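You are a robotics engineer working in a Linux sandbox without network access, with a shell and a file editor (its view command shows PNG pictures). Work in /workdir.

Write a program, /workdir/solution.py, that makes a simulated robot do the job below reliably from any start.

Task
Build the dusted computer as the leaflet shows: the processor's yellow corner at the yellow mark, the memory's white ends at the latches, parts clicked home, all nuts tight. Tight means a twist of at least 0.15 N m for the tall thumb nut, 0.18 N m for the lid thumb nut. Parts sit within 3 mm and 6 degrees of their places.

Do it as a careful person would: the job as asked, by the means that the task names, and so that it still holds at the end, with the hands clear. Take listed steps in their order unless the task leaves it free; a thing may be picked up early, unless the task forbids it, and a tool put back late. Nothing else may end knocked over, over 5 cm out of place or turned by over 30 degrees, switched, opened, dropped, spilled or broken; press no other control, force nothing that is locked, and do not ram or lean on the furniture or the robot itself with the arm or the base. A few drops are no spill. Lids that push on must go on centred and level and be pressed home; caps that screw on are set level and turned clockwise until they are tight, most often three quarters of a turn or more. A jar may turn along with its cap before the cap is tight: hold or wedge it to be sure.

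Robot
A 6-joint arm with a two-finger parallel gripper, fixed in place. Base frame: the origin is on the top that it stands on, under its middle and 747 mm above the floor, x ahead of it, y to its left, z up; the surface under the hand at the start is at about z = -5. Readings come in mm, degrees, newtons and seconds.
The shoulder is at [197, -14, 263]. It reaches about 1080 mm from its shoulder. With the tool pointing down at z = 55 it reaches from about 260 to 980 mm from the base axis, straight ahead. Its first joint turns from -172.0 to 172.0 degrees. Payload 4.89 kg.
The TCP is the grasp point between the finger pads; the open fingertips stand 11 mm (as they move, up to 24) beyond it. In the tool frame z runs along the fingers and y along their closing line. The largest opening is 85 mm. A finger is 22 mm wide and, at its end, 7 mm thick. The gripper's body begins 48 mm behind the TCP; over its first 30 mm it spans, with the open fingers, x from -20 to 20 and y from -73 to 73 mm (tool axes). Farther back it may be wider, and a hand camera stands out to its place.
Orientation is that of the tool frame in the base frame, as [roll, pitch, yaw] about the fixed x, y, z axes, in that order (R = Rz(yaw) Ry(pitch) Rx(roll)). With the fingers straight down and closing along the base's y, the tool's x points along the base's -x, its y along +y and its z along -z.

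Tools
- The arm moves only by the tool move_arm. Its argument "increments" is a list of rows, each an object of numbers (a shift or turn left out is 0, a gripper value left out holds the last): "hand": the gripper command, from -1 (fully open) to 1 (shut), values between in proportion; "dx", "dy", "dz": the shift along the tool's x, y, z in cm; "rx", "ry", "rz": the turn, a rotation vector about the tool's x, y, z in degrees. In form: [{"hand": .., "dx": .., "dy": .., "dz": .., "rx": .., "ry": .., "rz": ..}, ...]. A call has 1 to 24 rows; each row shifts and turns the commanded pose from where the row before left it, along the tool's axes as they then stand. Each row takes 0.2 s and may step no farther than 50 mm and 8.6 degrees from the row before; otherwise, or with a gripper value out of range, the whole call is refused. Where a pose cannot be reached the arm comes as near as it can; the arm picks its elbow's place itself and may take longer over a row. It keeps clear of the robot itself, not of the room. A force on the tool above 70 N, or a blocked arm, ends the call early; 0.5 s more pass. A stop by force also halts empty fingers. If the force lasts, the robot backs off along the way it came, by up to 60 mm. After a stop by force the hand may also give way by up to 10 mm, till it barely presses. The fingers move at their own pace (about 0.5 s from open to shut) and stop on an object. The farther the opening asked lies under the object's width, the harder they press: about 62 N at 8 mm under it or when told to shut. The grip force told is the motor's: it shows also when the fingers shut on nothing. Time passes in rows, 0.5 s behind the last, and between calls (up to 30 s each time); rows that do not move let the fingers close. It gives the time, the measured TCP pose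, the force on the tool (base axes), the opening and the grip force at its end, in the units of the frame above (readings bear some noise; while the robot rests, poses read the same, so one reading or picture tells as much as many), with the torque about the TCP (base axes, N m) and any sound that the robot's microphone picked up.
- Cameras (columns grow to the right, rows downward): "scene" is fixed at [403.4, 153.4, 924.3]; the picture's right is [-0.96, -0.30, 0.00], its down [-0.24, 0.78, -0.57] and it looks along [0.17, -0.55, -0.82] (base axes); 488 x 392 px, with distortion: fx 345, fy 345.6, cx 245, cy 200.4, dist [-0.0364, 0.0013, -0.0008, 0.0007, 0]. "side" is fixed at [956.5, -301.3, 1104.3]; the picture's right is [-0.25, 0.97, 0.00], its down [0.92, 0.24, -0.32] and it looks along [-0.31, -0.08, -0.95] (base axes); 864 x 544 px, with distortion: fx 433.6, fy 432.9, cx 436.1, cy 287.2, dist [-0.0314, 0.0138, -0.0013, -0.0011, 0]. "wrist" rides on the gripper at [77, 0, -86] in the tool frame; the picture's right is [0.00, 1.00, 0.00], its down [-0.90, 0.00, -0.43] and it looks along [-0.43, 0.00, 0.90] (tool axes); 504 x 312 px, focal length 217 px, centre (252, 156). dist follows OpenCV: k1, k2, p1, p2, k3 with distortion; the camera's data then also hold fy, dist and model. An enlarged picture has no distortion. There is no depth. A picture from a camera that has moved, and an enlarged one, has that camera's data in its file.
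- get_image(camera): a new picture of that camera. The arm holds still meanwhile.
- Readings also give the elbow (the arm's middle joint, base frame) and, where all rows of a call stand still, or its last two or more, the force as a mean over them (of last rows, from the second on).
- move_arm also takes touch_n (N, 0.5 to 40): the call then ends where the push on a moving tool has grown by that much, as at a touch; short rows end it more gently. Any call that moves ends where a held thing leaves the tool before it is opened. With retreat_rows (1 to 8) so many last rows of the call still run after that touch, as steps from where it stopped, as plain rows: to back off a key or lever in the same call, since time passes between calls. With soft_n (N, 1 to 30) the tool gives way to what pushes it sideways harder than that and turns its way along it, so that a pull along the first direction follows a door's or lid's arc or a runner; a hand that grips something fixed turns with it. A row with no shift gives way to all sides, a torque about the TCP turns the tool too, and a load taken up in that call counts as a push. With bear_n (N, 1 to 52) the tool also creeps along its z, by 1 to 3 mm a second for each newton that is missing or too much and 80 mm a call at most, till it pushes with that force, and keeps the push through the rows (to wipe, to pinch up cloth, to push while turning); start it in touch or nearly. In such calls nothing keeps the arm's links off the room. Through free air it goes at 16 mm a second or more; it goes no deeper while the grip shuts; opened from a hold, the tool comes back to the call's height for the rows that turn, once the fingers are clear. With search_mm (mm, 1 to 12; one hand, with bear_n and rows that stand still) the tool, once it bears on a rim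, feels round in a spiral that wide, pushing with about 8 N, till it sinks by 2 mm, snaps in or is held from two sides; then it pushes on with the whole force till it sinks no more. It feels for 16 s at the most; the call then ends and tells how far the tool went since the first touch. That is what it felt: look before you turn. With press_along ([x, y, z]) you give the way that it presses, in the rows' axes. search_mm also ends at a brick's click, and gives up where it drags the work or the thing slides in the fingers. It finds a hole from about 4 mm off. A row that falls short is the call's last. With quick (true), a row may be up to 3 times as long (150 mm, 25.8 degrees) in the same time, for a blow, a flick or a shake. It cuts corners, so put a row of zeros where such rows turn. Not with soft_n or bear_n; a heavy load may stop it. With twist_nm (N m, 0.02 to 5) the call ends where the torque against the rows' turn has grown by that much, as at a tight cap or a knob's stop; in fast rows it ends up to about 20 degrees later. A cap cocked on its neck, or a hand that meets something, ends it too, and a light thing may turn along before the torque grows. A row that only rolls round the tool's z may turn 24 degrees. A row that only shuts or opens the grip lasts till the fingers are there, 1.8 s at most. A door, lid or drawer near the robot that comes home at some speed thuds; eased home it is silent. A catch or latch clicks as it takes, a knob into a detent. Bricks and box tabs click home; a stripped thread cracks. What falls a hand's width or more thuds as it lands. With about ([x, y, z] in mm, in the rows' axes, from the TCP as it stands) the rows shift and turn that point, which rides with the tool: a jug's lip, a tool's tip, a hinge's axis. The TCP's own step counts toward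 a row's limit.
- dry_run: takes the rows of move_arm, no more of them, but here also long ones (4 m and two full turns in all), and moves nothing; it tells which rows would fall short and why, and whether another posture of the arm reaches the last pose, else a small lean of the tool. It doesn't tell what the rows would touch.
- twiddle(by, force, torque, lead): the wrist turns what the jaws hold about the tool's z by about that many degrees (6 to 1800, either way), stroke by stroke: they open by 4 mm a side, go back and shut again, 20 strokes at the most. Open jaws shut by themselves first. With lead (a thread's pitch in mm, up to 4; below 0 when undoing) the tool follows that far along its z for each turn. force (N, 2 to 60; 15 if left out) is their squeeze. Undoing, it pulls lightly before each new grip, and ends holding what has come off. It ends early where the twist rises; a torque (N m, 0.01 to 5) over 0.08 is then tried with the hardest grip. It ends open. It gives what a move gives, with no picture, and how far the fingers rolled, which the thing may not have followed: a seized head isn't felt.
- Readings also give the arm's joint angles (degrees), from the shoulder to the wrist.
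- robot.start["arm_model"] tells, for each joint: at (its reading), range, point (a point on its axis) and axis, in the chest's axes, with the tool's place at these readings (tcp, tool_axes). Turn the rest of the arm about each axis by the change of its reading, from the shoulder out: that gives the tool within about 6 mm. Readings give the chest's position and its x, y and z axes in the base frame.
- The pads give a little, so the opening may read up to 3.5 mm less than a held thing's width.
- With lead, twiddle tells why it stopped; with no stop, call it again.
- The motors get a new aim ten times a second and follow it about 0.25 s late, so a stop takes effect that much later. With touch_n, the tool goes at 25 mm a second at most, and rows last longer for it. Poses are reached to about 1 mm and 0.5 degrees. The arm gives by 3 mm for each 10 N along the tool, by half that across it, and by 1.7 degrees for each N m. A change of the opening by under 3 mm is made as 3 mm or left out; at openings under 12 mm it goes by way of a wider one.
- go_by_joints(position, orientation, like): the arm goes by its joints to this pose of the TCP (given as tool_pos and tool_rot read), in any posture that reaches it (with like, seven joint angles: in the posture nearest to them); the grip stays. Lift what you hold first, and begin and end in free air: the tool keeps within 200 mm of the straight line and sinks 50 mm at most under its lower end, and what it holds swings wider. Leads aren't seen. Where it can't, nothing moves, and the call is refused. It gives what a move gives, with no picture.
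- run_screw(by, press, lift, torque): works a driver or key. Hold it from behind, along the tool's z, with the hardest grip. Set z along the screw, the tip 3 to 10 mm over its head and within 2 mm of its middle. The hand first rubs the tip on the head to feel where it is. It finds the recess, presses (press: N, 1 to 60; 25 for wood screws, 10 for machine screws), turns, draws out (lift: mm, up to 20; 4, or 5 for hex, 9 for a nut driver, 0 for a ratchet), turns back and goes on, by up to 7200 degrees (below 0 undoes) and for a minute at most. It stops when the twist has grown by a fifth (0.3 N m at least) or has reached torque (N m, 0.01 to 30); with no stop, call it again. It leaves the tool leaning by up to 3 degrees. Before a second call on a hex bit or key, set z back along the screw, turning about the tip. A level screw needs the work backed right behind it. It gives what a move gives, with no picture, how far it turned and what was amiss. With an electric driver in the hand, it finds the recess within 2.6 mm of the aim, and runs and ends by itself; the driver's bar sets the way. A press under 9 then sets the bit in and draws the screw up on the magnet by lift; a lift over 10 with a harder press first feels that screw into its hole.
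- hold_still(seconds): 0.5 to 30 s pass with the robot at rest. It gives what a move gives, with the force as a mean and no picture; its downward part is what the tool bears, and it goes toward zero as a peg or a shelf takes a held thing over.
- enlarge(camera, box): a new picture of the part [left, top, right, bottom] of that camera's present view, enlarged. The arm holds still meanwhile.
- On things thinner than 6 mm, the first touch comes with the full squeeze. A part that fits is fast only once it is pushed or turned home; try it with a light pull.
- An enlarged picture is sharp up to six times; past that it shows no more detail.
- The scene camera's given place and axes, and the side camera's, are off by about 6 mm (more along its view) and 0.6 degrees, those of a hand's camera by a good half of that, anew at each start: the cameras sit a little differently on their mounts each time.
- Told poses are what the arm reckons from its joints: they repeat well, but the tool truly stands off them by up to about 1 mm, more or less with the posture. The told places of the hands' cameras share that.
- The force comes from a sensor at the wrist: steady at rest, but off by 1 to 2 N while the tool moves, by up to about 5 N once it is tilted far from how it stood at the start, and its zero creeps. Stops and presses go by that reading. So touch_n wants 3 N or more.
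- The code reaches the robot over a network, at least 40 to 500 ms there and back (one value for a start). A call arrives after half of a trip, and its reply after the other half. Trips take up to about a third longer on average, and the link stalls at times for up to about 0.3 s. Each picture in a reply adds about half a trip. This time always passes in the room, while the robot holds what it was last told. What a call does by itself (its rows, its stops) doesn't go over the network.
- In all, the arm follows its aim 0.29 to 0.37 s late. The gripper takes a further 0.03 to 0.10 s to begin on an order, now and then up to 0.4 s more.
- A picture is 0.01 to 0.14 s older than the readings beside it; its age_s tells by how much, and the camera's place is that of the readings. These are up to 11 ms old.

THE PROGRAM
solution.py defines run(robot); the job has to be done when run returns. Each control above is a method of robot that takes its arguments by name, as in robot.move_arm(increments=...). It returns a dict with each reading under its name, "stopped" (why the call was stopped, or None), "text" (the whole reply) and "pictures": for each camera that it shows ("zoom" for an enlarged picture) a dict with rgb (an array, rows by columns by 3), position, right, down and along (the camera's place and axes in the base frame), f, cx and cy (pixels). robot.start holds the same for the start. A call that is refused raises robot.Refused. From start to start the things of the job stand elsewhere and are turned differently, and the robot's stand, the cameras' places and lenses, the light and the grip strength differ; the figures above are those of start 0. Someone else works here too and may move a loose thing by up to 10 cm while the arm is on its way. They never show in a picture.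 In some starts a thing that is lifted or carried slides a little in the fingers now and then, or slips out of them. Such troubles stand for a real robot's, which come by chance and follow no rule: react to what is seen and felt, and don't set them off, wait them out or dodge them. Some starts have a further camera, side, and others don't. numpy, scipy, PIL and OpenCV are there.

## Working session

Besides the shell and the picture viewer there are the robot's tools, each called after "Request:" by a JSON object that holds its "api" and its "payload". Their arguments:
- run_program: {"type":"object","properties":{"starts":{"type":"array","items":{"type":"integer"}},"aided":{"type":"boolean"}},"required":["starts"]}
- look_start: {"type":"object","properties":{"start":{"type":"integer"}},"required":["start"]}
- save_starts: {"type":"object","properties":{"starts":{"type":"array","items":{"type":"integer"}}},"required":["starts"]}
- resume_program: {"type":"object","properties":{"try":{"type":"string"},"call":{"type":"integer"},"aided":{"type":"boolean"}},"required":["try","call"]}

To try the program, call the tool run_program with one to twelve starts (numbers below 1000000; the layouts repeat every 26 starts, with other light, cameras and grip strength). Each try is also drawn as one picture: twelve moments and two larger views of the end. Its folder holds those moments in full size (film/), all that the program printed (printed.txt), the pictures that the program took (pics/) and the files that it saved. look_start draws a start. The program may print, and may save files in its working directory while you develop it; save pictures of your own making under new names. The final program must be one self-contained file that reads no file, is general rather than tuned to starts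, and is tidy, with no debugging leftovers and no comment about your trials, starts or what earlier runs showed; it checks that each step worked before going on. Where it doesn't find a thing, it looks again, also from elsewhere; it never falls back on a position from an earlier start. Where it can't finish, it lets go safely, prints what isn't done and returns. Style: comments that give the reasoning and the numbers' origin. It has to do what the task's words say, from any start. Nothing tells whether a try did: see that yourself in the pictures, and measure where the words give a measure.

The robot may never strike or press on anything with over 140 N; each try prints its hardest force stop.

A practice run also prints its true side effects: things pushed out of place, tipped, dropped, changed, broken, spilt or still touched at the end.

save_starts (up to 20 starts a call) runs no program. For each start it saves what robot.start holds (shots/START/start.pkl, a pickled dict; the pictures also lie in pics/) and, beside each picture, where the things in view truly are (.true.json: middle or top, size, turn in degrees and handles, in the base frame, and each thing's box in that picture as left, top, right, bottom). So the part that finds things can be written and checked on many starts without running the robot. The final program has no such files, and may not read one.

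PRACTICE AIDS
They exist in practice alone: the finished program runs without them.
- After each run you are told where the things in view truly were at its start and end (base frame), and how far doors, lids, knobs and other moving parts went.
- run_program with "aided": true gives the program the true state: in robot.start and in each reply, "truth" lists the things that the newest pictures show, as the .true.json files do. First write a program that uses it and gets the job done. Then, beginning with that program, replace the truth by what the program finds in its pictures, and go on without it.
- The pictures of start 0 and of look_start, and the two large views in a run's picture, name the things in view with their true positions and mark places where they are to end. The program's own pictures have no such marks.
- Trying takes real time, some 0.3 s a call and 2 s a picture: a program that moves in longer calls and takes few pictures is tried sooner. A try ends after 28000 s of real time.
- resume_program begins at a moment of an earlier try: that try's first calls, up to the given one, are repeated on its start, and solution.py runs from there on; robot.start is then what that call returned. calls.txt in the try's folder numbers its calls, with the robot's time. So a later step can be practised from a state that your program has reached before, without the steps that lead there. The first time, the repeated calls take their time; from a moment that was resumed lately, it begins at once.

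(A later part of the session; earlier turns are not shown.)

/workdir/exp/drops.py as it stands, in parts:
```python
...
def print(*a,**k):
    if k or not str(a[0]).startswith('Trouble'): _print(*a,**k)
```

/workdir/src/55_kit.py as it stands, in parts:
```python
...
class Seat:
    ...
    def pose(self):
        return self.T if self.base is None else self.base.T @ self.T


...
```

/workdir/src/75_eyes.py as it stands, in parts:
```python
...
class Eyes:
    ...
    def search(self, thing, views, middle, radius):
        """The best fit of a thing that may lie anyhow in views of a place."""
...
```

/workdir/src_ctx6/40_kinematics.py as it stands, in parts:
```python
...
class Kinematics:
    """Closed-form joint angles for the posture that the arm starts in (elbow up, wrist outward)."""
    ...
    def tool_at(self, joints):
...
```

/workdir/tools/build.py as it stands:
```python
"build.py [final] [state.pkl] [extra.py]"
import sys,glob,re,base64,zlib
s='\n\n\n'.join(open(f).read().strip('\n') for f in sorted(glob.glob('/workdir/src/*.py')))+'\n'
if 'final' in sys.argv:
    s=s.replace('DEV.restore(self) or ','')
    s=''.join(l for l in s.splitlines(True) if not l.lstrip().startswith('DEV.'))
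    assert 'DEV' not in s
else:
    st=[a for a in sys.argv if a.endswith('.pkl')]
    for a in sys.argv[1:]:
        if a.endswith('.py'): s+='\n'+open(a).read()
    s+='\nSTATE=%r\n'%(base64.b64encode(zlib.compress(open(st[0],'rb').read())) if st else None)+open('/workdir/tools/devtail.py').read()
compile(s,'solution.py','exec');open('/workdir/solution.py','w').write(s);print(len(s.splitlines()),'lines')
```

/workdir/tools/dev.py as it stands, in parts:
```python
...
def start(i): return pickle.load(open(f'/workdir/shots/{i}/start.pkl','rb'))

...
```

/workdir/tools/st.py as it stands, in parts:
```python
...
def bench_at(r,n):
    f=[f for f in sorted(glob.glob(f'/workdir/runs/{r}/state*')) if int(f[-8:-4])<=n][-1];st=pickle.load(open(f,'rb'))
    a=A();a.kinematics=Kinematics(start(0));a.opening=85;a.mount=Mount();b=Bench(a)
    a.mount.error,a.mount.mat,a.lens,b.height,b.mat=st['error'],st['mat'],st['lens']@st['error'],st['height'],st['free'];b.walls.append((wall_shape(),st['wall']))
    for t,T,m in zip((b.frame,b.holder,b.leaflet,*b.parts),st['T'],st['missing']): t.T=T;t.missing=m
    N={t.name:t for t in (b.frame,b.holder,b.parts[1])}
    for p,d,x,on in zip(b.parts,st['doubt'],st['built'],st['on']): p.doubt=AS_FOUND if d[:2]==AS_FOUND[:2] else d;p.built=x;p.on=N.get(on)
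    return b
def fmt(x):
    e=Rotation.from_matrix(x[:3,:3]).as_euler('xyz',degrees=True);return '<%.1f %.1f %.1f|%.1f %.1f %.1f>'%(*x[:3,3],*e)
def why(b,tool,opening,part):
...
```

Request:
{"api": "run_program", "payload": {"starts": [114,116,117,118,119,120,122,123,125,126,127,129], "aided": true}}

```text
start 114: the program ran to its end; ended at 2910 s after 2385 calls; force stops 0; side effects: none; picture: runs/032_start114/film.png
truly, at the start (base frame, mm): computer frame middle [771.0, -91.0, 51.0], turned -97.0 degrees; processor middle [383.0, -112.0, 26.0], turned -178.0 degrees; heat sink middle [1080.0, 62.0, 14.0], turned -69.0 degrees; window lid middle [1088.0, -98.0, 13.0], turned 180.0 degrees; tall thumb nut middle [597.0, 65.0, 9.0], turned 10.0 degrees; tall thumb nut middle [625.0, 113.0, 9.0], turned -5.0 degrees; cooling fan middle [837.0, 115.0, 6.0], turned -76.0 degrees; memory stick middle [575.0, -65.0, 19.0], turned -178.0 degrees; memory stick middle [535.0, -66.0, 19.0], turned -178.0 degrees; network card middle [440.0, -70.0, 27.0], turned 92.0 degrees; power module middle [296.0, -179.0, 4.0], turned 64.0 degrees; solid state drive middle [491.0, -68.0, 37.0], turned -178.0 degrees; lid thumb nut middle [508.0, 128.0, 6.0], turned -109.0 degrees; lid thumb nut middle [319.0, 75.0, 6.0], turned -38.0 degrees; parts holder middle [471.0, -69.0, 11.0], turned -178.0 degrees; leaflet middle [650.0, -391.0, 131.0], turned 177.0 degrees
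truly, at the end (base frame, mm): computer frame middle [770.0, -91.0, 51.0], turned -97.0 degrees; processor middle [792.0, -53.0, 22.0], turned -96.0 degrees; heat sink middle [793.0, -53.0, 40.0], turned 82.0 degrees; window lid middle [1088.0, -98.0, 13.0], turned 180.0 degrees; tall thumb nut middle [836.0, -58.0, 45.0], turned 52.0 degrees; tall thumb nut middle [749.0, -48.0, 46.0], turned -33.0 degrees; cooling fan middle [794.0, -53.0, 55.0], turned -98.0 degrees; memory stick middle [780.0, -110.0, 34.0], turned -96.0 degrees; memory stick middle [777.0, -136.0, 34.0], turned -96.0 degrees; network card middle [497.0, -114.0, 29.0], turned 107.0 degrees; power module middle [296.0, -179.0, 4.0], turned 64.0 degrees; solid state drive middle [539.0, -101.0, 41.0], turned -163.0 degrees; lid thumb nut middle [508.0, 128.0, 6.0], turned -109.0 degrees; lid thumb nut middle [319.0, 75.0, 6.0], turned -38.0 degrees; parts holder middle [523.0, -106.0, 15.0], turned -163.0 degrees; leaflet middle [650.0, -391.0, 131.0], turned 177.0 degrees
Trouble with the tall nut: it slipped out of the fingers.
Trouble with the memory stick: it slipped out of the fingers.
Trouble with the memory stick: the memory stick was not where it should be.
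Trouble with the memory stick: the memory stick was not where it should be.
Trouble with the memory stick: the memory stick was not where it should be.
Trouble with the memory stick: the memory stick was not where it should be.
Trouble with the memory stick: the memory stick was not where it should be.
Trouble with the memory stick: the memory stick was not where it should be.
Trouble with the memory stick: the memory stick was not where it should be.
Trouble with the memory stick: the hand cannot get at it.
Trouble with the memory stick: the fingers met something beside it.
Trouble with the memory stick: the holder was not where it should be.
Trouble with the memory stick: the memory stick was not where it should be.
Trouble with the memory stick: the holder was not where it should be.
Trouble with the memory stick: the holder was not where it should be.
Trouble with the memory stick: the memory stick was not where it should be.
Trouble with the network card: the network card was not where it should be.
Trouble with the network card: the network card was not where it should be.
Trouble with the network card: the network card was not where it should be.
Trouble with the network card: the network card was not where it should be.
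Trouble with the network card: the network card was not where it should be.
Trouble with the network card: the network card was not where it should be.
Trouble with the network card: the network card was not where it should be.
Trouble with the network card: the network card was not where it should be.
Trouble with the network card: the network card was not where it should be.
Trouble with the network card: the network card was not where it should be.
Trouble with the network card: the network card was not where it should be.
Trouble with the network card: the network card was not where it should be.
Stopped, because the network card could not be built in. Not done: network card, power module, drive, lid, lid nut, lid nut.

start 116: the program ran to its end; ended at 1251 s after 1025 calls; force stops 0; side effects: none; picture: runs/032_start116/film.png
truly, at the start (base frame, mm): computer frame middle [677.0, -322.0, 46.0], turned 171.0 degrees; processor middle [280.0, -300.0, 21.0], turned 164.0 degrees; heat sink middle [697.0, -142.0, 9.0], turned -77.0 degrees; window lid middle [1007.0, -278.0, 8.0], turned 150.0 degrees; tall thumb nut middle [575.0, -117.0, 4.0], turned 80.0 degrees; tall thumb nut middle [561.0, -63.0, 4.0], turned -176.0 degrees; cooling fan middle [819.0, -93.0, 1.0], turned -99.0 degrees; memory stick middle [477.0, -313.0, 14.0], turned 164.0 degrees; memory stick middle [439.0, -303.0, 14.0], turned 164.0 degrees; network card middle [347.0, -277.0, 22.0], turned 74.0 degrees; power module middle [477.0, -93.0, -1.0], turned -61.0 degrees; solid state drive middle [396.0, -291.0, 32.0], turned 164.0 degrees; lid thumb nut middle [365.0, -38.0, 1.0], turned -81.0 degrees; lid thumb nut middle [399.0, -140.0, 1.0], turned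 71.0 degrees
truly, at the end (base frame, mm): computer frame middle [676.0, -321.0, 46.0], turned 171.0 degrees; processor middle [713.0, -345.0, 17.0], turned 171.0 degrees; heat sink middle [712.0, -346.0, 35.0], turned -9.0 degrees; window lid middle [676.0, -321.0, 98.0], turned 171.0 degrees; tall thumb nut middle [719.0, -301.0, 41.0], turned -128.0 degrees; tall thumb nut middle [705.0, -388.0, 41.0], turned 12.0 degrees; cooling fan middle [712.0, -346.0, 50.0], turned -99.0 degrees; memory stick middle [656.0, -330.0, 29.0], turned 171.0 degrees; memory stick middle [630.0, -326.0, 29.0], turned 171.0 degrees; network card middle [746.0, -261.0, 37.0], turned 171.0 degrees; power module middle [666.0, -243.0, 30.0], turned -9.0 degrees; solid state drive middle [583.0, -306.0, 41.0], turned 171.0 degrees; lid thumb nut middle [543.0, -391.0, 95.0], turned -174.0 degrees; lid thumb nut middle [808.0, -251.0, 95.0], turned -8.0 degrees; leaflet middle [692.0, -603.0, 126.0], turned 175.0 degrees
Trouble with the heat sink: the heat sink was not where it should be.
Trouble with the power module: it slipped out of the fingers.
The computer is built.

start 117: the program ran to its end; ended at 1579 s after 1218 calls; force stops 0; side effects: none; picture: runs/032_start117/film.png
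truly, at the start (base frame, mm): computer frame middle [701.0, -133.0, 44.0], turned 93.0 degrees; processor middle [370.0, -237.0, 19.0], turned -178.0 degrees; heat sink middle [1015.0, 10.0, 7.0], turned -177.0 degrees; window lid middle [1057.0, -169.0, 6.0], turned 179.0 degrees; tall thumb nut middle [608.0, 43.0, 2.0], turned 69.0 degrees; tall thumb nut middle [524.0, -17.0, 2.0], turned 166.0 degrees; cooling fan middle [860.0, 13.0, -1.0], turned 172.0 degrees; memory stick middle [563.0, -191.0, 12.0], turned -178.0 degrees; memory stick middle [523.0, -192.0, 12.0], turned -178.0 degrees; network card middle [427.0, -195.0, 20.0], turned 92.0 degrees; power module middle [448.0, -335.0, -3.0], turned 106.0 degrees; solid state drive middle [479.0, -194.0, 30.0], turned -178.0 degrees; lid thumb nut middle [476.0, -77.0, -1.0], turned -173.0 degrees; lid thumb nut middle [472.0, -1.0, -1.0], turned -66.0 degrees; parts holder middle [459.0, -194.0, 4.0], turned -178.0 degrees; leaflet middle [718.0, -423.0, 124.0], turned -176.0 degrees
truly, at the end (base frame, mm): computer frame middle [705.0, -145.0, 44.0], turned 95.0 degrees; processor middle [690.0, -186.0, 15.0], turned 95.0 degrees; heat sink middle [690.0, -187.0, 32.0], turned 95.0 degrees; window lid middle [1057.0, -169.0, 6.0], turned 179.0 degrees; tall thumb nut middle [734.0, -182.0, 39.0], turned 110.0 degrees; tall thumb nut middle [646.0, -190.0, 38.0], turned 20.0 degrees; cooling fan middle [690.0, -187.0, 48.0], turned -176.0 degrees; memory stick middle [691.0, -128.0, 27.0], turned 95.0 degrees; memory stick middle [663.0, -78.0, 8.0], turned -85.0 degrees; network card middle [426.0, -196.0, 20.0], turned 92.0 degrees; power module middle [448.0, -335.0, -3.0], turned 106.0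 degrees; solid state drive middle [477.0, -194.0, 30.0], turned -178.0 degrees; lid thumb nut middle [476.0, -77.0, -1.0], turned -173.0 degrees; lid thumb nut middle [472.0, -1.0, -1.0], turned -66.0 degrees; parts holder middle [457.0, -194.0, 4.0], turned -178.0 degrees; leaflet middle [718.0, -423.0, 124.0], turned -176.0 degrees
Trouble with the memory stick: it slipped out of the fingers.
Trouble with the memory stick: the memory stick was not where it should be.
Trouble with the memory stick: the memory stick was not where it should be.
Trouble with the memory stick: the memory stick was not where it should be.
Trouble with the memory stick: the memory stick was not where it should be.
Trouble with the memory stick: the memory stick was not where it should be.
Trouble with the memory stick: the memory stick was not where it should be.
Trouble with the memory stick: the memory stick was not where it should be.
Trouble with the memory stick: the memory stick was not where it should be.
Trouble with the memory stick: the memory stick was not where it should be.
Stopped, because the memory stick could not be built in. Not done: memory stick, network card, power module, drive, lid, lid nut, lid nut.

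start 118: the program did not end by itself; ended at 36 s after 62 calls; force stops 0; side effects: none; picture: runs/032_start118/film.png
truly, at the start (base frame, mm): computer frame middle [747.0, -304.0, 48.0], turned 170.0 degrees; processor middle [349.0, -267.0, 23.0], turned 176.0 degrees; heat sink middle [1067.0, -77.0, 11.0], turned -142.0 degrees; window lid middle [1064.0, -299.0, 10.0], turned -172.0 degrees; tall thumb nut middle [657.0, -123.0, 6.0], turned -75.0 degrees; tall thumb nut middle [521.0, -112.0, 6.0], turned -72.0 degrees; cooling fan middle [882.0, -72.0, 3.0], turned -42.0 degrees; memory stick middle [545.0, -239.0, 16.0], turned 176.0 degrees; memory stick middle [506.0, -237.0, 16.0], turned 176.0 degrees; network card middle [410.0, -231.0, 24.0], turned 86.0 degrees; power module middle [494.0, -379.0, 1.0], turned -125.0 degrees; solid state drive middle [462.0, -234.0, 34.0], turned 176.0 degrees; lid thumb nut middle [442.0, -100.0, 3.0], turned -47.0 degrees; lid thumb nut middle [380.0, -81.0, 3.0], turned -99.0 degrees
truly, at the end (base frame, mm): computer frame middle [747.0, -304.0, 48.0], turned 170.0 degrees; processor middle [349.0, -267.0, 23.0], turned 176.0 degrees; heat sink middle [1067.0, -77.0, 11.0], turned -142.0 degrees; window lid middle [1064.0, -299.0, 10.0], turned -172.0 degrees; tall thumb nut middle [657.0, -123.0, 6.0], turned -75.0 degrees; tall thumb nut middle [521.0, -112.0, 6.0], turned -72.0 degrees; cooling fan middle [882.0, -72.0, 3.0], turned -42.0 degrees; memory stick middle [545.0, -239.0, 16.0], turned 176.0 degrees; memory stick middle [506.0, -237.0, 16.0], turned 176.0 degrees; network card middle [410.0, -231.0, 24.0], turned 86.0 degrees; power module middle [494.0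, -379.0, 1.0], turned -125.0 degrees; solid state drive middle [462.0, -234.0, 34.0], turned 176.0 degrees; lid thumb nut middle [442.0, -100.0, 3.0], turned -47.0 degrees; lid thumb nut middle [380.0, -81.0, 3.0], turned -99.0 degrees

start 119: the program did not end by itself; ended at 65 s after 102 calls; force stops 0; side effects: none; picture: runs/032_start119/film.png
truly, at the start (base frame, mm): computer frame middle [739.0, -208.0, 49.0], turned 90.0 degrees; processor middle [403.0, -377.0, 24.0], turned 179.0 degrees; heat sink middle [1089.0, -99.0, 12.0], turned 7.0 degrees; window lid middle [1054.0, -279.0, 11.0], turned 177.0 degrees; tall thumb nut middle [564.0, -115.0, 7.0], turned 108.0 degrees; tall thumb nut middle [511.0, -87.0, 7.0], turned 85.0 degrees; cooling fan middle [927.0, -86.0, 4.0], turned -44.0 degrees; memory stick middle [597.0, -341.0, 17.0], turned 179.0 degrees; memory stick middle [557.0, -340.0, 17.0], turned 179.0 degrees; network card middle [462.0, -339.0, 25.0], turned 89.0 degrees; power module middle [307.0, -354.0, 2.0], turned -44.0 degrees; solid state drive middle [513.0, -339.0, 35.0], turned 179.0 degrees; lid thumb nut middle [464.0, -150.0, 4.0], turned 152.0 degrees; lid thumb nut middle [414.0, -60.0, 4.0], turned 102.0 degrees; parts holder middle [493.0, -339.0, 9.0], turned 179.0 degrees
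truly, at the end (base frame, mm): computer frame middle [739.0, -208.0, 49.0], turned 90.0 degrees; processor middle [403.0, -377.0, 24.0], turned 179.0 degrees; heat sink middle [1089.0, -99.0, 12.0], turned 7.0 degrees; window lid middle [1054.0, -279.0, 11.0], turned 177.0 degrees; tall thumb nut middle [564.0, -115.0, 7.0], turned 108.0 degrees; tall thumb nut middle [511.0, -87.0, 7.0], turned 85.0 degrees; cooling fan middle [927.0, -86.0, 4.0], turned -44.0 degrees; memory stick middle [597.0, -341.0, 17.0], turned 179.0 degrees; memory stick middle [557.0, -340.0, 17.0], turned 179.0 degrees; network card middle [462.0, -339.0, 25.0], turned 89.0 degrees; power module middle [307.0, -354.0, 2.0], turned -44.0 degrees; solid state drive middle [513.0, -339.0, 35.0], turned 179.0 degrees; lid thumb nut middle [464.0, -150.0, 4.0], turned 152.0 degrees; lid thumb nut middle [414.0, -60.0, 4.0], turned 102.0 degrees; parts holder middle [493.0, -339.0, 9.0], turned 179.0 degrees; leaflet middle [769.0, -567.0, 129.0], turned 173.0 degrees

start 120: the program ran to its end; ended at 700 s after 622 calls; force stops 1, the hardest at 653 N; side effects: none; picture: runs/032_start120/film.png
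truly, at the start (base frame, mm): computer frame middle [743.0, -289.0, 45.0], turned 168.0 degrees; processor middle [339.0, -282.0, 20.0], turned 176.0 degrees; heat sink middle [1071.0, -90.0, 8.0], turned -130.0 degrees; window lid middle [1062.0, -288.0, 7.0], turned 179.0 degrees; tall thumb nut middle [694.0, -55.0, 4.0], turned -159.0 degrees; tall thumb nut middle [633.0, -29.0, 4.0], turned 63.0 degrees; cooling fan middle [767.0, -54.0, 0.0], turned -21.0 degrees; memory stick middle [536.0, -255.0, 13.0], turned 176.0 degrees; memory stick middle [496.0, -252.0, 13.0], turned 176.0 degrees; network card middle [401.0, -246.0, 21.0], turned 86.0 degrees; power module middle [366.0, -361.0, -1.0], turned 75.0 degrees; solid state drive middle [452.0, -249.0, 31.0], turned 176.0 degrees; lid thumb nut middle [597.0, -96.0, 1.0], turned -7.0 degrees; lid thumb nut middle [466.0, -102.0, 1.0], turned 86.0 degrees; parts holder middle [432.0, -248.0, 6.0], turned 176.0 degrees; leaflet middle [629.0, -545.0, 126.0], turned -179.0 degrees
truly, at the end (base frame, mm): computer frame middle [767.0, -308.0, 45.0], turned 156.0 degrees; processor middle [796.0, -341.0, 16.0], turned 156.0 degrees; heat sink middle [796.0, -341.0, 34.0], turned 156.0 degrees; window lid middle [1062.0, -288.0, 7.0], turned 179.0 degrees; tall thumb nut middle [694.0, -55.0, 4.0], turned -159.0 degrees; tall thumb nut middle [879.0, -211.0, 3.0], turned -83.0 degrees; cooling fan middle [833.0, -130.0, 0.0], turned -34.0 degrees; memory stick middle [536.0, -255.0, 13.0], turned 176.0 degrees; memory stick middle [496.0, -252.0, 13.0], turned 176.0 degrees; network card middle [401.0, -246.0, 21.0], turned 86.0 degrees; power module middle [366.0, -361.0, -1.0], turned 75.0 degrees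; solid state drive middle [452.0, -249.0, 31.0], turned 176.0 degrees; lid thumb nut middle [597.0, -96.0, 1.0], turned -7.0 degrees; lid thumb nut middle [466.0, -102.0, 1.0], turned 86.0 degrees; leaflet middle [628.0, -547.0, 126.0], turned -180.0 degrees
Trouble with the tall nut: it slipped out of the fingers.
Trouble with the tall nut: it slipped out of the fingers.
Trouble with the tall nut: it slipped out of the fingers.
Trouble with the tall nut: the arm was stopped on its way.
Trouble with the tall nut: there is no free way for the arm.
Trouble with the tall nut: there is no free way for the arm.
Trouble with the tall nut: there is no free way for the arm.
Trouble with the tall nut: there is no free way for the arm.
Trouble with the tall nut: there is no free way for the arm.
Stopped, because the tall nut could not be built in. Not done: tall nut, tall nut, fan, memory stick, memory stick, network card, power module, drive, lid, lid nut, lid nut.

start 122: the program ran to its end; ended at 1437 s after 970 calls; force stops 0; side effects: none; picture: runs/032_start122/film.png
truly, at the start (base frame, mm): computer frame middle [740.0, -278.0, 45.0], turned 177.0 degrees; processor middle [321.0, -389.0, 20.0], turned -175.0 degrees; heat sink middle [833.0, -94.0, 8.0], turned -80.0 degrees; window lid middle [1038.0, -333.0, 7.0], turned 172.0 degrees; tall thumb nut middle [577.0, -128.0, 3.0], turned 8.0 degrees; tall thumb nut middle [499.0, -170.0, 3.0], turned 26.0 degrees; cooling fan middle [652.0, -103.0, 0.0], turned -26.0 degrees; memory stick middle [510.0, -331.0, 13.0], turned -175.0 degrees; memory stick middle [470.0, -334.0, 13.0], turned -175.0 degrees; network card middle [375.0, -343.0, 21.0], turned 95.0 degrees; power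 module middle [406.0, -191.0, -2.0], turned 120.0 degrees; solid state drive middle [427.0, -339.0, 31.0], turned -175.0 degrees; lid thumb nut middle [454.0, -102.0, 0.0], turned -115.0 degrees; lid thumb nut middle [292.0, -207.0, 0.0], turned -5.0 degrees
truly, at the end (base frame, mm): computer frame middle [741.0, -279.0, 45.0], turned 178.0 degrees; processor middle [780.0, -298.0, 16.0], turned 178.0 degrees; heat sink middle [780.0, -299.0, 33.0], turned 177.0 degrees; window lid middle [740.0, -279.0, 97.0], turned 178.0 degrees; tall thumb nut middle [778.0, -342.0, 39.0], turned -161.0 degrees; tall thumb nut middle [781.0, -254.0, 40.0], turned -75.0 degrees; cooling fan middle [780.0, -299.0, 49.0], turned -3.0 degrees; memory stick middle [722.0, -290.0, 28.0], turned 178.0 degrees; memory stick middle [696.0, -289.0, 28.0], turned 178.0 degrees; network card middle [803.0, -211.0, 36.0], turned 178.0 degrees; power module middle [721.0, -203.0, 29.0], turned 178.0 degrees; solid state drive middle [647.0, -275.0, 40.0], turned 178.0 degrees; lid thumb nut middle [617.0, -364.0, 94.0], turned 176.0 degrees; lid thumb nut middle [864.0, -193.0, 94.0], turned -87.0 degrees; leaflet middle [779.0, -579.0, 125.0], turned -175.0 degrees
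The computer is built.

start 123: the program ran to its end; ended at 164 s after 184 calls; force stops 0; side effects: none; picture: runs/032_start123/film.png
truly, at the start (base frame, mm): computer frame middle [748.0, -277.0, 52.0], turned -89.0 degrees; processor middle [403.0, -355.0, 27.0], turned 179.0 degrees; heat sink middle [818.0, -63.0, 15.0], turned -35.0 degrees; window lid middle [1050.0, -292.0, 14.0], turned -4.0 degrees; tall thumb nut middle [457.0, -169.0, 11.0], turned 81.0 degrees; tall thumb nut middle [529.0, -187.0, 11.0], turned -28.0 degrees; cooling fan middle [970.0, -100.0, 7.0], turned -136.0 degrees; memory stick middle [597.0, -318.0, 20.0], turned 179.0 degrees; memory stick middle [557.0, -317.0, 20.0], turned 179.0 degrees; network card middle [462.0, -316.0, 28.0], turned 89.0 degrees; power module middle [629.0, -82.0, 6.0], turned -120.0 degrees; solid state drive middle [513.0, -316.0, 38.0], turned 179.0 degrees; lid thumb nut middle [400.0, -159.0, 8.0], turned 81.0 degrees; lid thumb nut middle [381.0, -84.0, 8.0], turned -176.0 degrees; parts holder middle [493.0, -316.0, 13.0], turned 179.0 degrees
truly, at the end (base frame, mm): computer frame middle [748.0, -277.0, 52.0], turned -89.0 degrees; processor middle [403.0, -355.0, 27.0], turned 179.0 degrees; heat sink middle [818.0, -63.0, 15.0], turned -35.0 degrees; window lid middle [1050.0, -292.0, 14.0], turned -4.0 degrees; tall thumb nut middle [457.0, -169.0, 11.0], turned 81.0 degrees; tall thumb nut middle [529.0, -187.0, 11.0], turned -28.0 degrees; cooling fan middle [970.0, -100.0, 7.0], turned -136.0 degrees; memory stick middle [597.0, -318.0, 20.0], turned 179.0 degrees; memory stick middle [557.0, -317.0, 20.0], turned 179.0 degrees; network card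 middle [462.0, -316.0, 28.0], turned 89.0 degrees; power module middle [629.0, -82.0, 6.0], turned -120.0 degrees; solid state drive middle [513.0, -316.0, 38.0], turned 179.0 degrees; lid thumb nut middle [400.0, -159.0, 8.0], turned 81.0 degrees; lid thumb nut middle [381.0, -84.0, 8.0], turned -176.0 degrees
Stopped, because the frame is nowhere to be seen. Not done: processor, heat sink, tall nut, tall nut, fan, memory stick, memory stick, network card, power module, drive, lid, lid nut, lid nut.

start 125: the program ran to its end; ended at 1584 s after 1149 calls; force stops 0; side effects: none; picture: runs/032_start125/film.png
truly, at the start (base frame, mm): computer frame middle [760.0, -250.0, 45.0], turned -97.0 degrees; processor middle [375.0, -344.0, 20.0], turned -178.0 degrees; heat sink middle [1048.0, -13.0, 8.0], turned 97.0 degrees; window lid middle [1043.0, -249.0, 7.0], turned 8.0 degrees; tall thumb nut middle [604.0, -66.0, 4.0], turned -145.0 degrees; tall thumb nut middle [578.0, -135.0, 4.0], turned 98.0 degrees; cooling fan middle [940.0, -89.0, 0.0], turned 48.0 degrees; memory stick middle [568.0, -298.0, 13.0], turned -178.0 degrees; memory stick middle [528.0, -299.0, 13.0], turned -178.0 degrees; network card middle [432.0, -303.0, 21.0], turned 92.0 degrees; power module middle [520.0, -131.0, -2.0], turned -102.0 degrees; solid state drive middle [484.0, -301.0, 31.0], turned -178.0 degrees; lid thumb nut middle [517.0, -51.0, 0.0], turned 33.0 degrees; lid thumb nut middle [378.0, -82.0, 0.0], turned -85.0 degrees
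truly, at the end (base frame, mm): computer frame middle [760.0, -249.0, 45.0], turned -97.0 degrees; processor middle [783.0, -212.0, 16.0], turned -97.0 degrees; heat sink middle [783.0, -211.0, 34.0], turned 83.0 degrees; window lid middle [760.0, -250.0, 97.0], turned 83.0 degrees; tall thumb nut middle [826.0, -217.0, 40.0], turned 34.0 degrees; tall thumb nut middle [739.0, -207.0, 40.0], turned -120.0 degrees; cooling fan middle [783.0, -211.0, 50.0], turned -7.0 degrees; memory stick middle [770.0, -269.0, 28.0], turned -97.0 degrees; memory stick middle [766.0, -295.0, 28.0], turned -97.0 degrees; network card middle [697.0, -182.0, 36.0], turned -96.0 degrees; power module middle [683.0, -262.0, 29.0], turned 83.0 degrees; solid state drive middle [749.0, -343.0, 40.0], turned -97.0 degrees; lid thumb nut middle [517.0, -51.0, 0.0], turned 33.0 degrees; lid thumb nut middle [921.0, -189.0, 0.0], turned 43.0 degrees; leaflet middle [797.0, -542.0, 126.0], turned -171.0 degrees
Trouble with the lid nut: the frame was not where it should be.
Stopped, because the frame is nowhere to be seen. Not done: lid nut, lid nut.

start 126: the program ran to its end; ended at 1156 s after 1001 calls; force stops 0; side effects: none; picture: runs/032_start126/film.png
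truly, at the start (base frame, mm): computer frame middle [794.0, -116.0, 47.0], turned -173.0 degrees; processor middle [411.0, -166.0, 22.0], turned -176.0 degrees; heat sink middle [944.0, 89.0, 10.0], turned 12.0 degrees; window lid middle [1091.0, -106.0, 9.0], turned 179.0 degrees; tall thumb nut middle [543.0, 18.0, 5.0], turned -5.0 degrees; tall thumb nut middle [575.0, 95.0, 5.0], turned -117.0 degrees; cooling fan middle [606.0, 12.0, 2.0], turned 6.0 degrees; memory stick middle [602.0, -114.0, 15.0], turned -176.0 degrees; memory stick middle [562.0, -116.0, 15.0], turned -176.0 degrees; network card middle [467.0, -123.0, 23.0], turned 94.0 degrees; power module middle [394.0, -324.0, 0.0], turned 110.0 degrees; solid state drive middle [518.0, -119.0, 33.0], turned -176.0 degrees; lid thumb nut middle [484.0, 80.0, 2.0], turned 140.0 degrees; lid thumb nut middle [483.0, 9.0, 2.0], turned -146.0 degrees; parts holder middle [498.0, -121.0, 7.0], turned -176.0 degrees
truly, at the end (base frame, mm): computer frame middle [794.0, -117.0, 47.0], turned -172.0 degrees; processor middle [837.0, -129.0, 18.0], turned -172.0 degrees; heat sink middle [837.0, -130.0, 35.0], turned 8.0 degrees; window lid middle [794.0, -117.0, 99.0], turned -172.0 degrees; tall thumb nut middle [830.0, -85.0, 42.0], turned -49.0 degrees; tall thumb nut middle [842.0, -173.0, 41.0], turned 13.0 degrees; cooling fan middle [837.0, -130.0, 51.0], turned 8.0 degrees; memory stick middle [778.0, -131.0, 30.0], turned -172.0 degrees; memory stick middle [752.0, -134.0, 30.0], turned -172.0 degrees; network card middle [844.0, -39.0, 38.0], turned -172.0 degrees; power module middle [762.0, -45.0, 31.0], turned -172.0 degrees; solid state drive middle [701.0, -129.0, 42.0], turned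 -172.0 degrees; lid thumb nut middle [688.0, -222.0, 96.0], turned 60.0 degrees; lid thumb nut middle [901.0, -11.0, 96.0], turned 117.0 degrees; leaflet middle [783.0, -402.0, 127.0], turned 177.0 degrees
The computer is built.

start 127: the program ran to its end; ended at 1457 s after 1329 calls; force stops 0; side effects: none; picture: runs/032_start127/film.png
truly, at the start (base frame, mm): computer frame middle [743.0, -176.0, 50.0], turned 90.0 degrees; processor middle [380.0, -295.0, 25.0], turned -175.0 degrees; heat sink middle [1090.0, -8.0, 13.0], turned 120.0 degrees; window lid middle [1046.0, -213.0, 12.0], turned -10.0 degrees; tall thumb nut middle [577.0, -104.0, 9.0], turned -45.0 degrees; tall thumb nut middle [512.0, -70.0, 9.0], turned 171.0 degrees; cooling fan middle [890.0, -25.0, 5.0], turned 169.0 degrees; memory stick middle [570.0, -239.0, 18.0], turned -175.0 degrees; memory stick middle [531.0, -242.0, 18.0], turned -175.0 degrees; network card middle [435.0, -250.0, 26.0], turned 95.0 degrees; power module middle [276.0, -33.0, 3.0], turned 105.0 degrees; solid state drive middle [487.0, -246.0, 36.0], turned -175.0 degrees; lid thumb nut middle [422.0, -23.0, 5.0], turned -150.0 degrees; lid thumb nut middle [386.0, -87.0, 5.0], turned 80.0 degrees; parts holder middle [467.0, -248.0, 10.0], turned -175.0 degrees
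truly, at the end (base frame, mm): computer frame middle [741.0, -177.0, 50.0], turned 90.0 degrees; processor middle [722.0, -217.0, 21.0], turned 90.0 degrees; heat sink middle [723.0, -217.0, 39.0], turned 90.0 degrees; window lid middle [740.0, -177.0, 102.0], turned -90.0 degrees; tall thumb nut middle [767.0, -217.0, 45.0], turned -67.0 degrees; tall thumb nut middle [679.0, -217.0, 45.0], turned 79.0 degrees; cooling fan middle [723.0, -217.0, 55.0], turned -179.0 degrees; memory stick middle [728.0, -159.0, 33.0], turned 90.0 degrees; memory stick middle [728.0, -133.0, 33.0], turned 90.0 degrees; network card middle [811.0, -237.0, 41.0], turned 91.0 degrees; power module middle [815.0, -155.0, 34.0], turned 90.0 degrees; solid state drive middle [740.0, -83.0, 45.0], turned -90.0 degrees; lid thumb nut middle [650.0, -57.0, 99.0], turned 142.0 degrees; lid thumb nut middle [831.0, -297.0, 99.0], turned 42.0 degrees; leaflet middle [678.0, -490.0, 131.0], turned 180.0 degrees
Trouble with the tall nut: it slipped out of the fingers.
Trouble with the fan: it slipped out of the fingers.
Trouble with the lid: the lid was not where it should be.
The computer is built.

start 129: the program ran to its end; ended at 1656 s after 1367 calls; force stops 0; side effects: none; picture: runs/032_start129/film.png
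truly, at the start (base frame, mm): computer frame middle [751.0, -145.0, 50.0], turned -87.0 degrees; processor middle [422.0, -252.0, 25.0], turned -174.0 degrees; heat sink middle [649.0, 56.0, 13.0], turned 9.0 degrees; window lid middle [1023.0, -127.0, 12.0], turned 14.0 degrees; tall thumb nut middle [580.0, -21.0, 8.0], turned 84.0 degrees; tall thumb nut middle [519.0, 3.0, 8.0], turned 154.0 degrees; cooling fan middle [1106.0, 90.0, 5.0], turned -42.0 degrees; memory stick middle [610.0, -191.0, 18.0], turned -174.0 degrees; memory stick middle [570.0, -195.0, 18.0], turned -174.0 degrees; network card middle [475.0, -206.0, 26.0], turned 96.0 degrees; power module middle [462.0, -78.0, 3.0], turned -178.0 degrees; solid state drive middle [526.0, -200.0, 36.0], turned -174.0 degrees; lid thumb nut middle [440.0, -9.0, 5.0], turned 74.0 degrees; lid thumb nut middle [339.0, 8.0, 5.0], turned -148.0 degrees
truly, at the end (base frame, mm): computer frame middle [750.0, -144.0, 50.0], turned -87.0 degrees; processor middle [766.0, -103.0, 21.0], turned -87.0 degrees; heat sink middle [766.0, -103.0, 38.0], turned -87.0 degrees; window lid middle [750.0, -145.0, 102.0], turned 93.0 degrees; tall thumb nut middle [810.0, -101.0, 44.0], turned -58.0 degrees; tall thumb nut middle [722.0, -106.0, 45.0], turned -88.0 degrees; cooling fan middle [766.0, -103.0, 54.0], turned -87.0 degrees; memory stick middle [763.0, -161.0, 33.0], turned -87.0 degrees; memory stick middle [765.0, -187.0, 33.0], turned -87.0 degrees; network card middle [677.0, -88.0, 41.0], turned -87.0 degrees; power module middle [677.0, -171.0, 34.0], turned 93.0 degrees; solid state drive middle [756.0, -238.0, 45.0], turned -87.0 degrees; lid thumb nut middle [440.0, -9.0, 5.0], turned 74.0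 degrees; lid thumb nut middle [930.0, -144.0, 5.0], turned 24.0 degrees; leaflet middle [877.0, -401.0, 130.0], turned -173.0 degrees
Trouble with the memory stick: the memory stick was not where it should be.
Trouble with the lid nut: the frame was not where it should be.
Stopped, because the frame is nowhere to be seen. Not done: lid nut, lid nut.
```

```bash
cd /workdir
for s in 118 119; do tail -2 runs/032_start$s/log.txt | cut -c1-150; cat runs/032_start$s/printed.txt | tail -3; done; python3 tools/tl.py 032_start120 | tail -n +4 | cut -c1-400; n=$(grep -n "stopped on its way" runs/032_start120/log.txt | head -1 | cut -d: -f1); W=230 tools/tr 032_start120 $n 9 3; dmesg 2>/dev/null | tail -3
```

```text
51   . move_ 24 t31 <143.6 -57.4 428.6|-167.6 1.3 9.5> F [1.10 0.20 -0.10] w 85.00 0.20
52   . move_ 10 t34 <128.8 -74.4 435.3|179.8 -20.0 86.5> F [1.30 0.00 0.30] w 85.00 0.20
97   . move_ 7 t64 <-2.8 10.1 198.2|180.0 -4.8 -76.9> F [0.00 -0.70 -0.50] w 85.10 0.10
102 calib frame <739.1 -208.5 -3.2|-0.0 0.0 89.6> sup 0.89 12518 merit 0.00 err [0.03 -0.47 -0.19] 7 [4.16 0.04 -2.83 -0.05 0.13 -0.06]
tall nut@356: w slip#137 L(.80 e1) w w slip#190 L(.86 e1) w slip#221 L(.81 e1) w w w the arm was stopped on its way#294 there is no free way for the arm#296++++ 622 end real 646.74
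617 m 10 touch_n=3.5 t688 <-65.8 -176.7 -0.2|-0.1 0.1 -78.3> F [0.1 1.9 0.4] w 23.1 59.5 row 9: TOUCH
617 height 0 -0.02
618 m 1 t690 <-61.8 -195.5 40.0|-179.9 -65.1 101.7> F [0.4 1.1 -0.2] w 36.0 0.1
619 m 7 touch_n=5 t693 <-61.5 -195.7 90.0|-179.9 -65.1 101.7> F [0.4 1.0 -1.6] w 36.0 0.2
620 m 1 t695 <-145.6 -24.7 122.9|-105.7 -60.2 12.7> F [-33.3 27.7 -13.3] w 69.6 0.1 the forearm leant on something, up to 54 N stops so far: 1, the hardest at 653 N row 1: the force on the tool passed its limit at 653 N (the readi
620 way 0.57 <0 0 51.7|-180.0 0 120.0> <-40.0 -26.0 28.5|0 0 -90.0>
621 m 15 t699 <-166.0 -19.5 77.9|-99.3 -34.9 6.9> F [0.3 2.5 -3.4] w 64.8 0 out of reach, approached as far as the arm can: row 1 (row 1: the arm would meet the robot's body; short by 10.0 mm and 7.0 degrees) the forearm leant on 
622 m 10 t699 <-166.5 -19.3 78.4|-99.8 -34.9 7.3> F [1.2 1.4 -0.9] w 64.8 0.1 hardest press of base, trunk or arm so far: 267 N stops so far: 2, the hardest at 653 N row 1: the arm was blocked (arm near the robot's body); the comm
622 TROUBLE tall nut the arm was stopped on its way
622 TROUBLE tall nut there is no free way for the arm
```

```bash
cd /workdir && grep -E "^62[012] +\." runs/032_start120/log.txt | cut -c1-900; tail -4 runs/032_start120/calls.txt; cat > /tmp/c.py <<'E'
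exec(open('/workdir/tools/st.py').read())
b=bench_at('032_start120',619)
def P(x,y,z,r,p,w): return b.frame.T@pose(Rotation.from_euler('xyz',[r,p,w],degrees=True).as_matrix(),(x,y,z))
for a in ((-61.8,-195.5,40,-179.9,-65.1,101.7),(-61.5,-195.7,90,-179.9,-65.1,101.7),(-145.6,-24.7,122.9,-105.7,-60.2,12.7),(-166,-19.5,77.9,-99.3,-34.9,6.9)):
    T=P(*a);print(fmt(T),why(b,T,85,b.parts[2]))
print(b.arm.kinematics.low,b.arm.kinematics.high,vars(b.arm.kinematics))
E
python3 /tmp/c.py
```

```text
620   . move_ 1 t695 <-145.6 -24.7 122.9|-105.7 -60.2 12.7> F [-33.30 27.70 -13.30] w 69.60 0.10 the forearm leant on something, up to 54 N stops so far: 1, the hardest at 653 N stopped in row 1: the force on the tool passed its limit at 653 N (the readings are from after the stop); the commanded pose is now the measured one
621   . move_ 15 t699 <-166.0 -19.5 77.9|-99.3 -34.9 6.9> F [0.30 2.50 -3.40] w 64.80 0.00 out of reach, approached as far as the arm can: row 1 (row 1: the arm would meet the robot's body; short by 10.0 mm and 7.0 degrees) the forearm leant on something, up to 275 N hardest press of base, trunk or arm so far: 267 N stops so far: 1, the hardest at 653 N
622   . move_ 10 t699 <-166.5 -19.3 78.4|-99.8 -34.9 7.3> F [1.20 1.40 -0.90] w 64.80 0.10 hardest press of base, trunk or arm so far: 267 N stops so far: 2, the hardest at 653 N stopped in row 1: the arm was blocked (arm near the robot's body); the commanded pose is now the measured one
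619 693.1 s move_arm
620 695.7 s move_arm
621 699.1 s move_arm
622 699.9 s move_arm
<843.9 -110.6 33.7|-179.9 -65.1 -90.1> j[ -2  71   0  64 139 155 -94] gap 22.8
<843.6 -110.3 83.7|-179.9 -65.1 -90.1> j[ -2  66   0  66 136 155 -94] gap 74.0
<891.0 -294.8 116.7|-105.7 -60.2 -179.1> no ik
<910.0 -304.1 71.7|-99.3 -34.9 175.1> no ik
[-170.  -95.    0.    2.  -66. -170. -175.] [170. 112.   0. 164. 273. 170. 175.] {'root': array([ 60. ,   0. , 263.2]), 'upper_arm': np.float64(425.05949925413853), 'forearm': np.float64(391.91979270725636), 'sideways': np.float64(134.08315000000002), 'wrist': np.float64(100.03078000000005), 'hand': np.float64(242.0670900000001), 'low': array([-170.,  -95.,    0.,    2.,  -66., -170., -175.]), 'high': array([170., 112.,   0., 164., 273., 170., 175.])}
```

View /workdir/runs/032_start120/film.png

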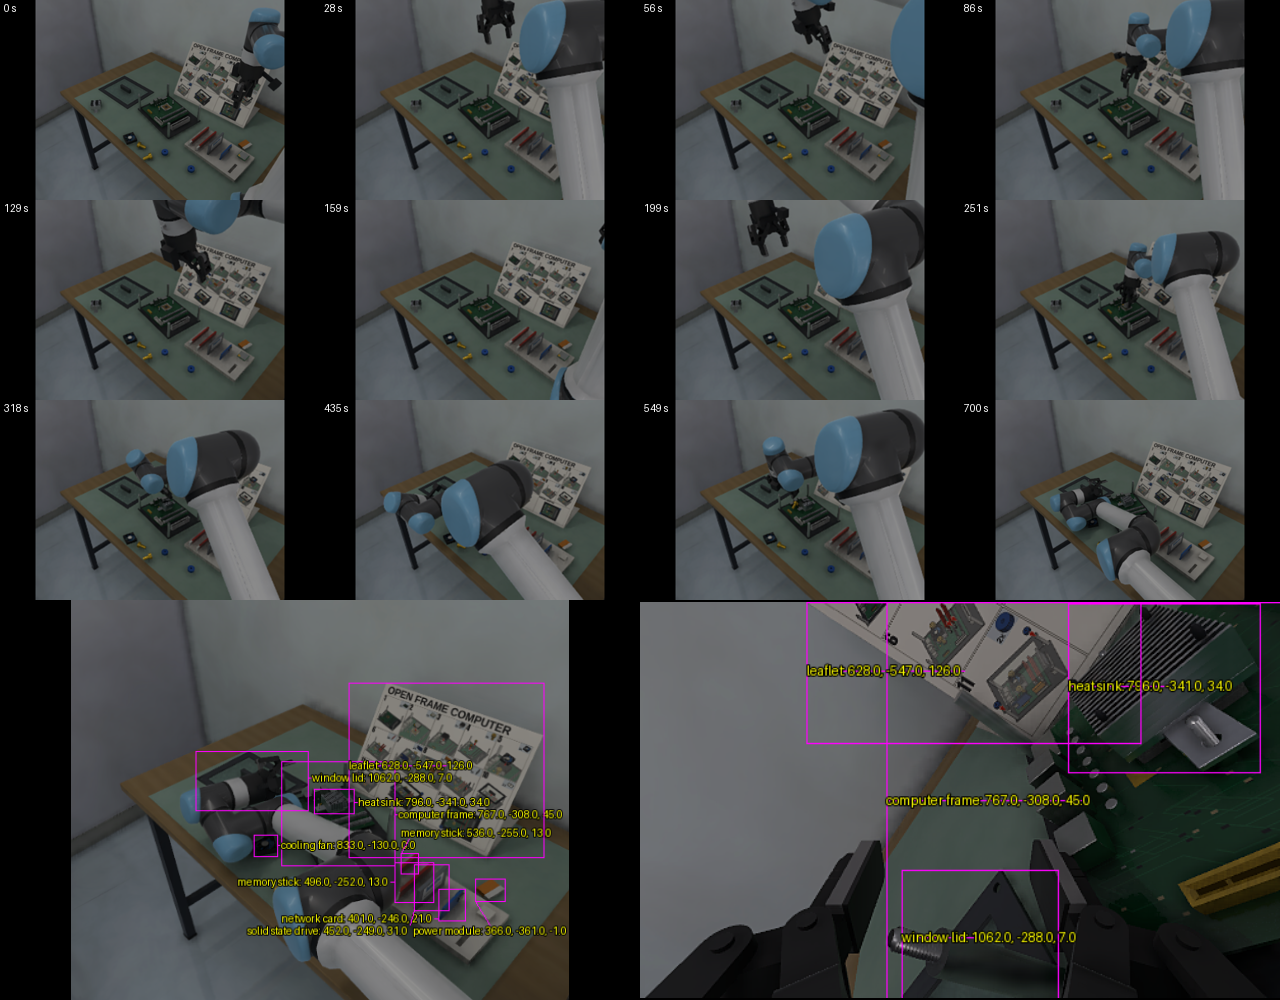

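```bash
cd /workdir && cat > solution.py <<'E'
def run(robot):
    print(robot.start['text'][:900])
    print('DRY',robot.dry_run(increments=[{'hand':-1}])['text'][:300])
    for k in range(3):
        r=robot.move_arm(increments=[{'hand':-1 if k%2==0 else 0}]);print(r['time'],r['joint angles'],r['tool_pos'],r['stopped'])
E
```

```text
(no output)
```

Request:
{"api": "resume_program", "payload": {"try": "032_start120", "call": 619}}

```text
start 120: the program ran to its end; ended at 701 s after 4 calls; force stops 2, the hardest at 692 N; side effects: pressed on pc desk with the arm or base; picture: runs/033_start120/film.png
truly, at the start (base frame, mm): computer frame middle [743.0, -289.0, 45.0], turned 168.0 degrees; processor middle [339.0, -282.0, 20.0], turned 176.0 degrees; heat sink middle [1071.0, -90.0, 8.0], turned -130.0 degrees; window lid middle [1062.0, -288.0, 7.0], turned 179.0 degrees; tall thumb nut middle [694.0, -55.0, 4.0], turned -159.0 degrees; tall thumb nut middle [633.0, -29.0, 4.0], turned 63.0 degrees; cooling fan middle [767.0, -54.0, 0.0], turned -21.0 degrees; memory stick middle [536.0, -255.0, 13.0], turned 176.0 degrees; memory stick middle [496.0, -252.0, 13.0], turned 176.0 degrees; network card middle [401.0, -246.0, 21.0], turned 86.0 degrees; power module middle [366.0, -361.0, -1.0], turned 75.0 degrees; solid state drive middle [452.0, -249.0, 31.0], turned 176.0 degrees; lid thumb nut middle [597.0, -96.0, 1.0], turned -7.0 degrees; lid thumb nut middle [466.0, -102.0, 1.0], turned 86.0 degrees; parts holder middle [432.0, -248.0, 6.0], turned 176.0 degrees; leaflet middle [629.0, -545.0, 126.0], turned -179.0 degrees
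truly, at the end (base frame, mm): computer frame middle [783.0, -287.0, 45.0], turned 157.0 degrees; processor middle [812.0, -319.0, 16.0], turned 157.0 degrees; heat sink middle [812.0, -319.0, 34.0], turned 157.0 degrees; window lid middle [1062.0, -288.0, 7.0], turned 179.0 degrees; tall thumb nut middle [694.0, -55.0, 4.0], turned -159.0 degrees; tall thumb nut middle [902.0, -129.0, 3.0], turned -179.0 degrees; cooling fan middle [869.0, -190.0, 5.0], turned -8.0 degrees; memory stick middle [536.0, -255.0, 13.0], turned 176.0 degrees; memory stick middle [496.0, -252.0, 13.0], turned 176.0 degrees; network card middle [401.0, -246.0, 21.0], turned 86.0 degrees; power module middle [366.0, -361.0, -1.0], turned 75.0 degrees; solid state drive middle [452.0, -249.0, 31.0], turned 176.0 degrees; lid thumb nut middle [597.0, -96.0, 1.0], turned -7.0 degrees; lid thumb nut middle [466.0, -102.0, 1.0], turned 86.0 degrees; leaflet middle [629.0, -545.0, 126.0], turned -179.0 degrees
time: 693.1
tool_pos: [843.8, -110.4, 83.6]
tool_rot: [-179.9, -65.1, -90.1]
ft_force: [-0.6, -0.9, -1.6]
ft_torque: [-0.21, -0.06, 0.18]
grip_width: 36.0
grasp_force: 0.0
joint angles: [-1.8, 65.6, 0.0, 66.0, 135.4, 155.0, -94.2]
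elbow: [446.9, -5.0, 438.9]
joints allow a turn about the tool's z of: [130.0, 0.0]
chest position: [-0.0, 0.2, 262.9]
chest axes: [[1.0, 0.0, 0.0], [0.0, 1.0, 0.0], [0.0, 0.0, 1.0]]
DRY every row is in reach
695.0 [-8.9, 79.9, 0.0, 41.9, 131.7, 171.3, -72.7] [889.5, -237.0, 112.4] stopped in row 1: the force on the tool passed its limit at 692 N (the readings are from after the stop); the commanded pose is now the measured one
697.1 [-8.3, 98.0, 0.0, 14.0, 130.3, 172.4, -64.6] [924.7, -233.3, 59.2] stopped in row 1: the force on the tool passed its limit at 210 N (the readings are from after the stop); the commanded pose is now the measured one
700.6 [-9.4, 102.5, 0.1, 4.4, 132.2, 172.3, -55.5] [925.2, -249.5, 70.9] stopped in row 1: the arm was blocked (forearm on something outside); the commanded pose is now the measured one
```

```bash
cd /workdir && cat > exp/self.py <<'E'
def run(robot):
    import re
    K=Kinematics(robot.start);out=[]
    for w in (20,60,100,135,165,190,210,230,250):
        for s in (25,45,90,110,120,130,137,144,151):
          for roll in (0,):
            q=[-60,5,0,70,w,s,roll];T=K.tool_at(q)
            try: r=robot.go_by_joints(position=T[:3,3].tolist(),orientation=Rotation.from_matrix(T[:3,:3]).as_euler('xyz',degrees=True).tolist(),like=q)
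            except robot.Refused as e: out.append((q,None,'ref'));continue
            m=re.search(r"joints allow.*?\[(.*?)\]",r['text']);out.append((q,r['joint angles'],m and m[1]))
        print(w,*['%d:%s'%(q[5],a.replace('.0','').replace(' ','') if j is None or abs(np.subtract(j,q)).max()<5 else 'OTHER') for q,j,a in [(q,j,a or '-') for q,j,a in out if q[4]==w]])
    pickle.dump(out,open('self.pkl','wb'))
E
python3 tools/build.py exp/self.py
```

```text
2450 lines
```

Request:
{"api": "run_program", "payload": {"starts": [120], "aided": true}}

```text
start 120: the program ran to its end; ended at 131 s after 81 calls; force stops 0; side effects: none; picture: runs/034_start120/film.png
truly, at the start (base frame, mm): computer frame middle [743.0, -289.0, 45.0], turned 168.0 degrees; processor middle [339.0, -282.0, 20.0], turned 176.0 degrees; heat sink middle [1071.0, -90.0, 8.0], turned -130.0 degrees; window lid middle [1062.0, -288.0, 7.0], turned 179.0 degrees; tall thumb nut middle [694.0, -55.0, 4.0], turned -159.0 degrees; tall thumb nut middle [633.0, -29.0, 4.0], turned 63.0 degrees; cooling fan middle [767.0, -54.0, 0.0], turned -21.0 degrees; memory stick middle [536.0, -255.0, 13.0], turned 176.0 degrees; memory stick middle [496.0, -252.0, 13.0], turned 176.0 degrees; network card middle [401.0, -246.0, 21.0], turned 86.0 degrees; power module middle [366.0, -361.0, -1.0], turned 75.0 degrees; solid state drive middle [452.0, -249.0, 31.0], turned 176.0 degrees; lid thumb nut middle [597.0, -96.0, 1.0], turned -7.0 degrees; lid thumb nut middle [466.0, -102.0, 1.0], turned 86.0 degrees; parts holder middle [432.0, -248.0, 6.0], turned 176.0 degrees; leaflet middle [629.0, -545.0, 126.0], turned -179.0 degrees
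truly, at the end (base frame, mm): computer frame middle [743.0, -289.0, 45.0], turned 168.0 degrees; processor middle [339.0, -282.0, 20.0], turned 176.0 degrees; heat sink middle [1071.0, -90.0, 8.0], turned -130.0 degrees; window lid middle [1062.0, -288.0, 7.0], turned 179.0 degrees; tall thumb nut middle [694.0, -55.0, 4.0], turned -159.0 degrees; tall thumb nut middle [633.0, -29.0, 4.0], turned 63.0 degrees; cooling fan middle [767.0, -54.0, 0.0], turned -21.0 degrees; memory stick middle [536.0, -255.0, 13.0], turned 176.0 degrees; memory stick middle [496.0, -252.0, 13.0], turned 176.0 degrees; network card middle [401.0, -246.0, 21.0], turned 86.0 degrees; power module middle [366.0, -361.0, -1.0], turned 75.0 degrees; solid state drive middle [452.0, -249.0, 31.0], turned 176.0 degrees; lid thumb nut middle [597.0, -96.0, 1.0], turned -7.0 degrees; lid thumb nut middle [466.0, -102.0, 1.0], turned 86.0 degrees
20 25:- 45:- 90:- 110:- 120:- 130:- 137:- 144:- 151:-
60 25:- 45:- 90:- 110:- 120:- 130:- 137:- 144:- 151:-
100 25:- 45:- 90:- 110:- 120:- 130:- 137:- 144:- 151:-
135 25:- 45:- 90:- 110:- 120:- 130:- 137:- 144:- 151:-
165 25:- 45:- 90:- 110:- 120:- 130:- 137:- 144:- 151:-
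190 25:- 45:- 90:- 110:- 120:- 130:- 137:- 144:- 151:-
210 25:- 45:- 90:- 110:- 120:- 130:- 137:- 144:- 151:-
230 25:- 45:- 90:- 110:- 120:- 130:- 137:- 144:- 151:-
250 25:- 45:- 90:- 110:- 120:- 130:- 137:- 144:- 151:ref
```

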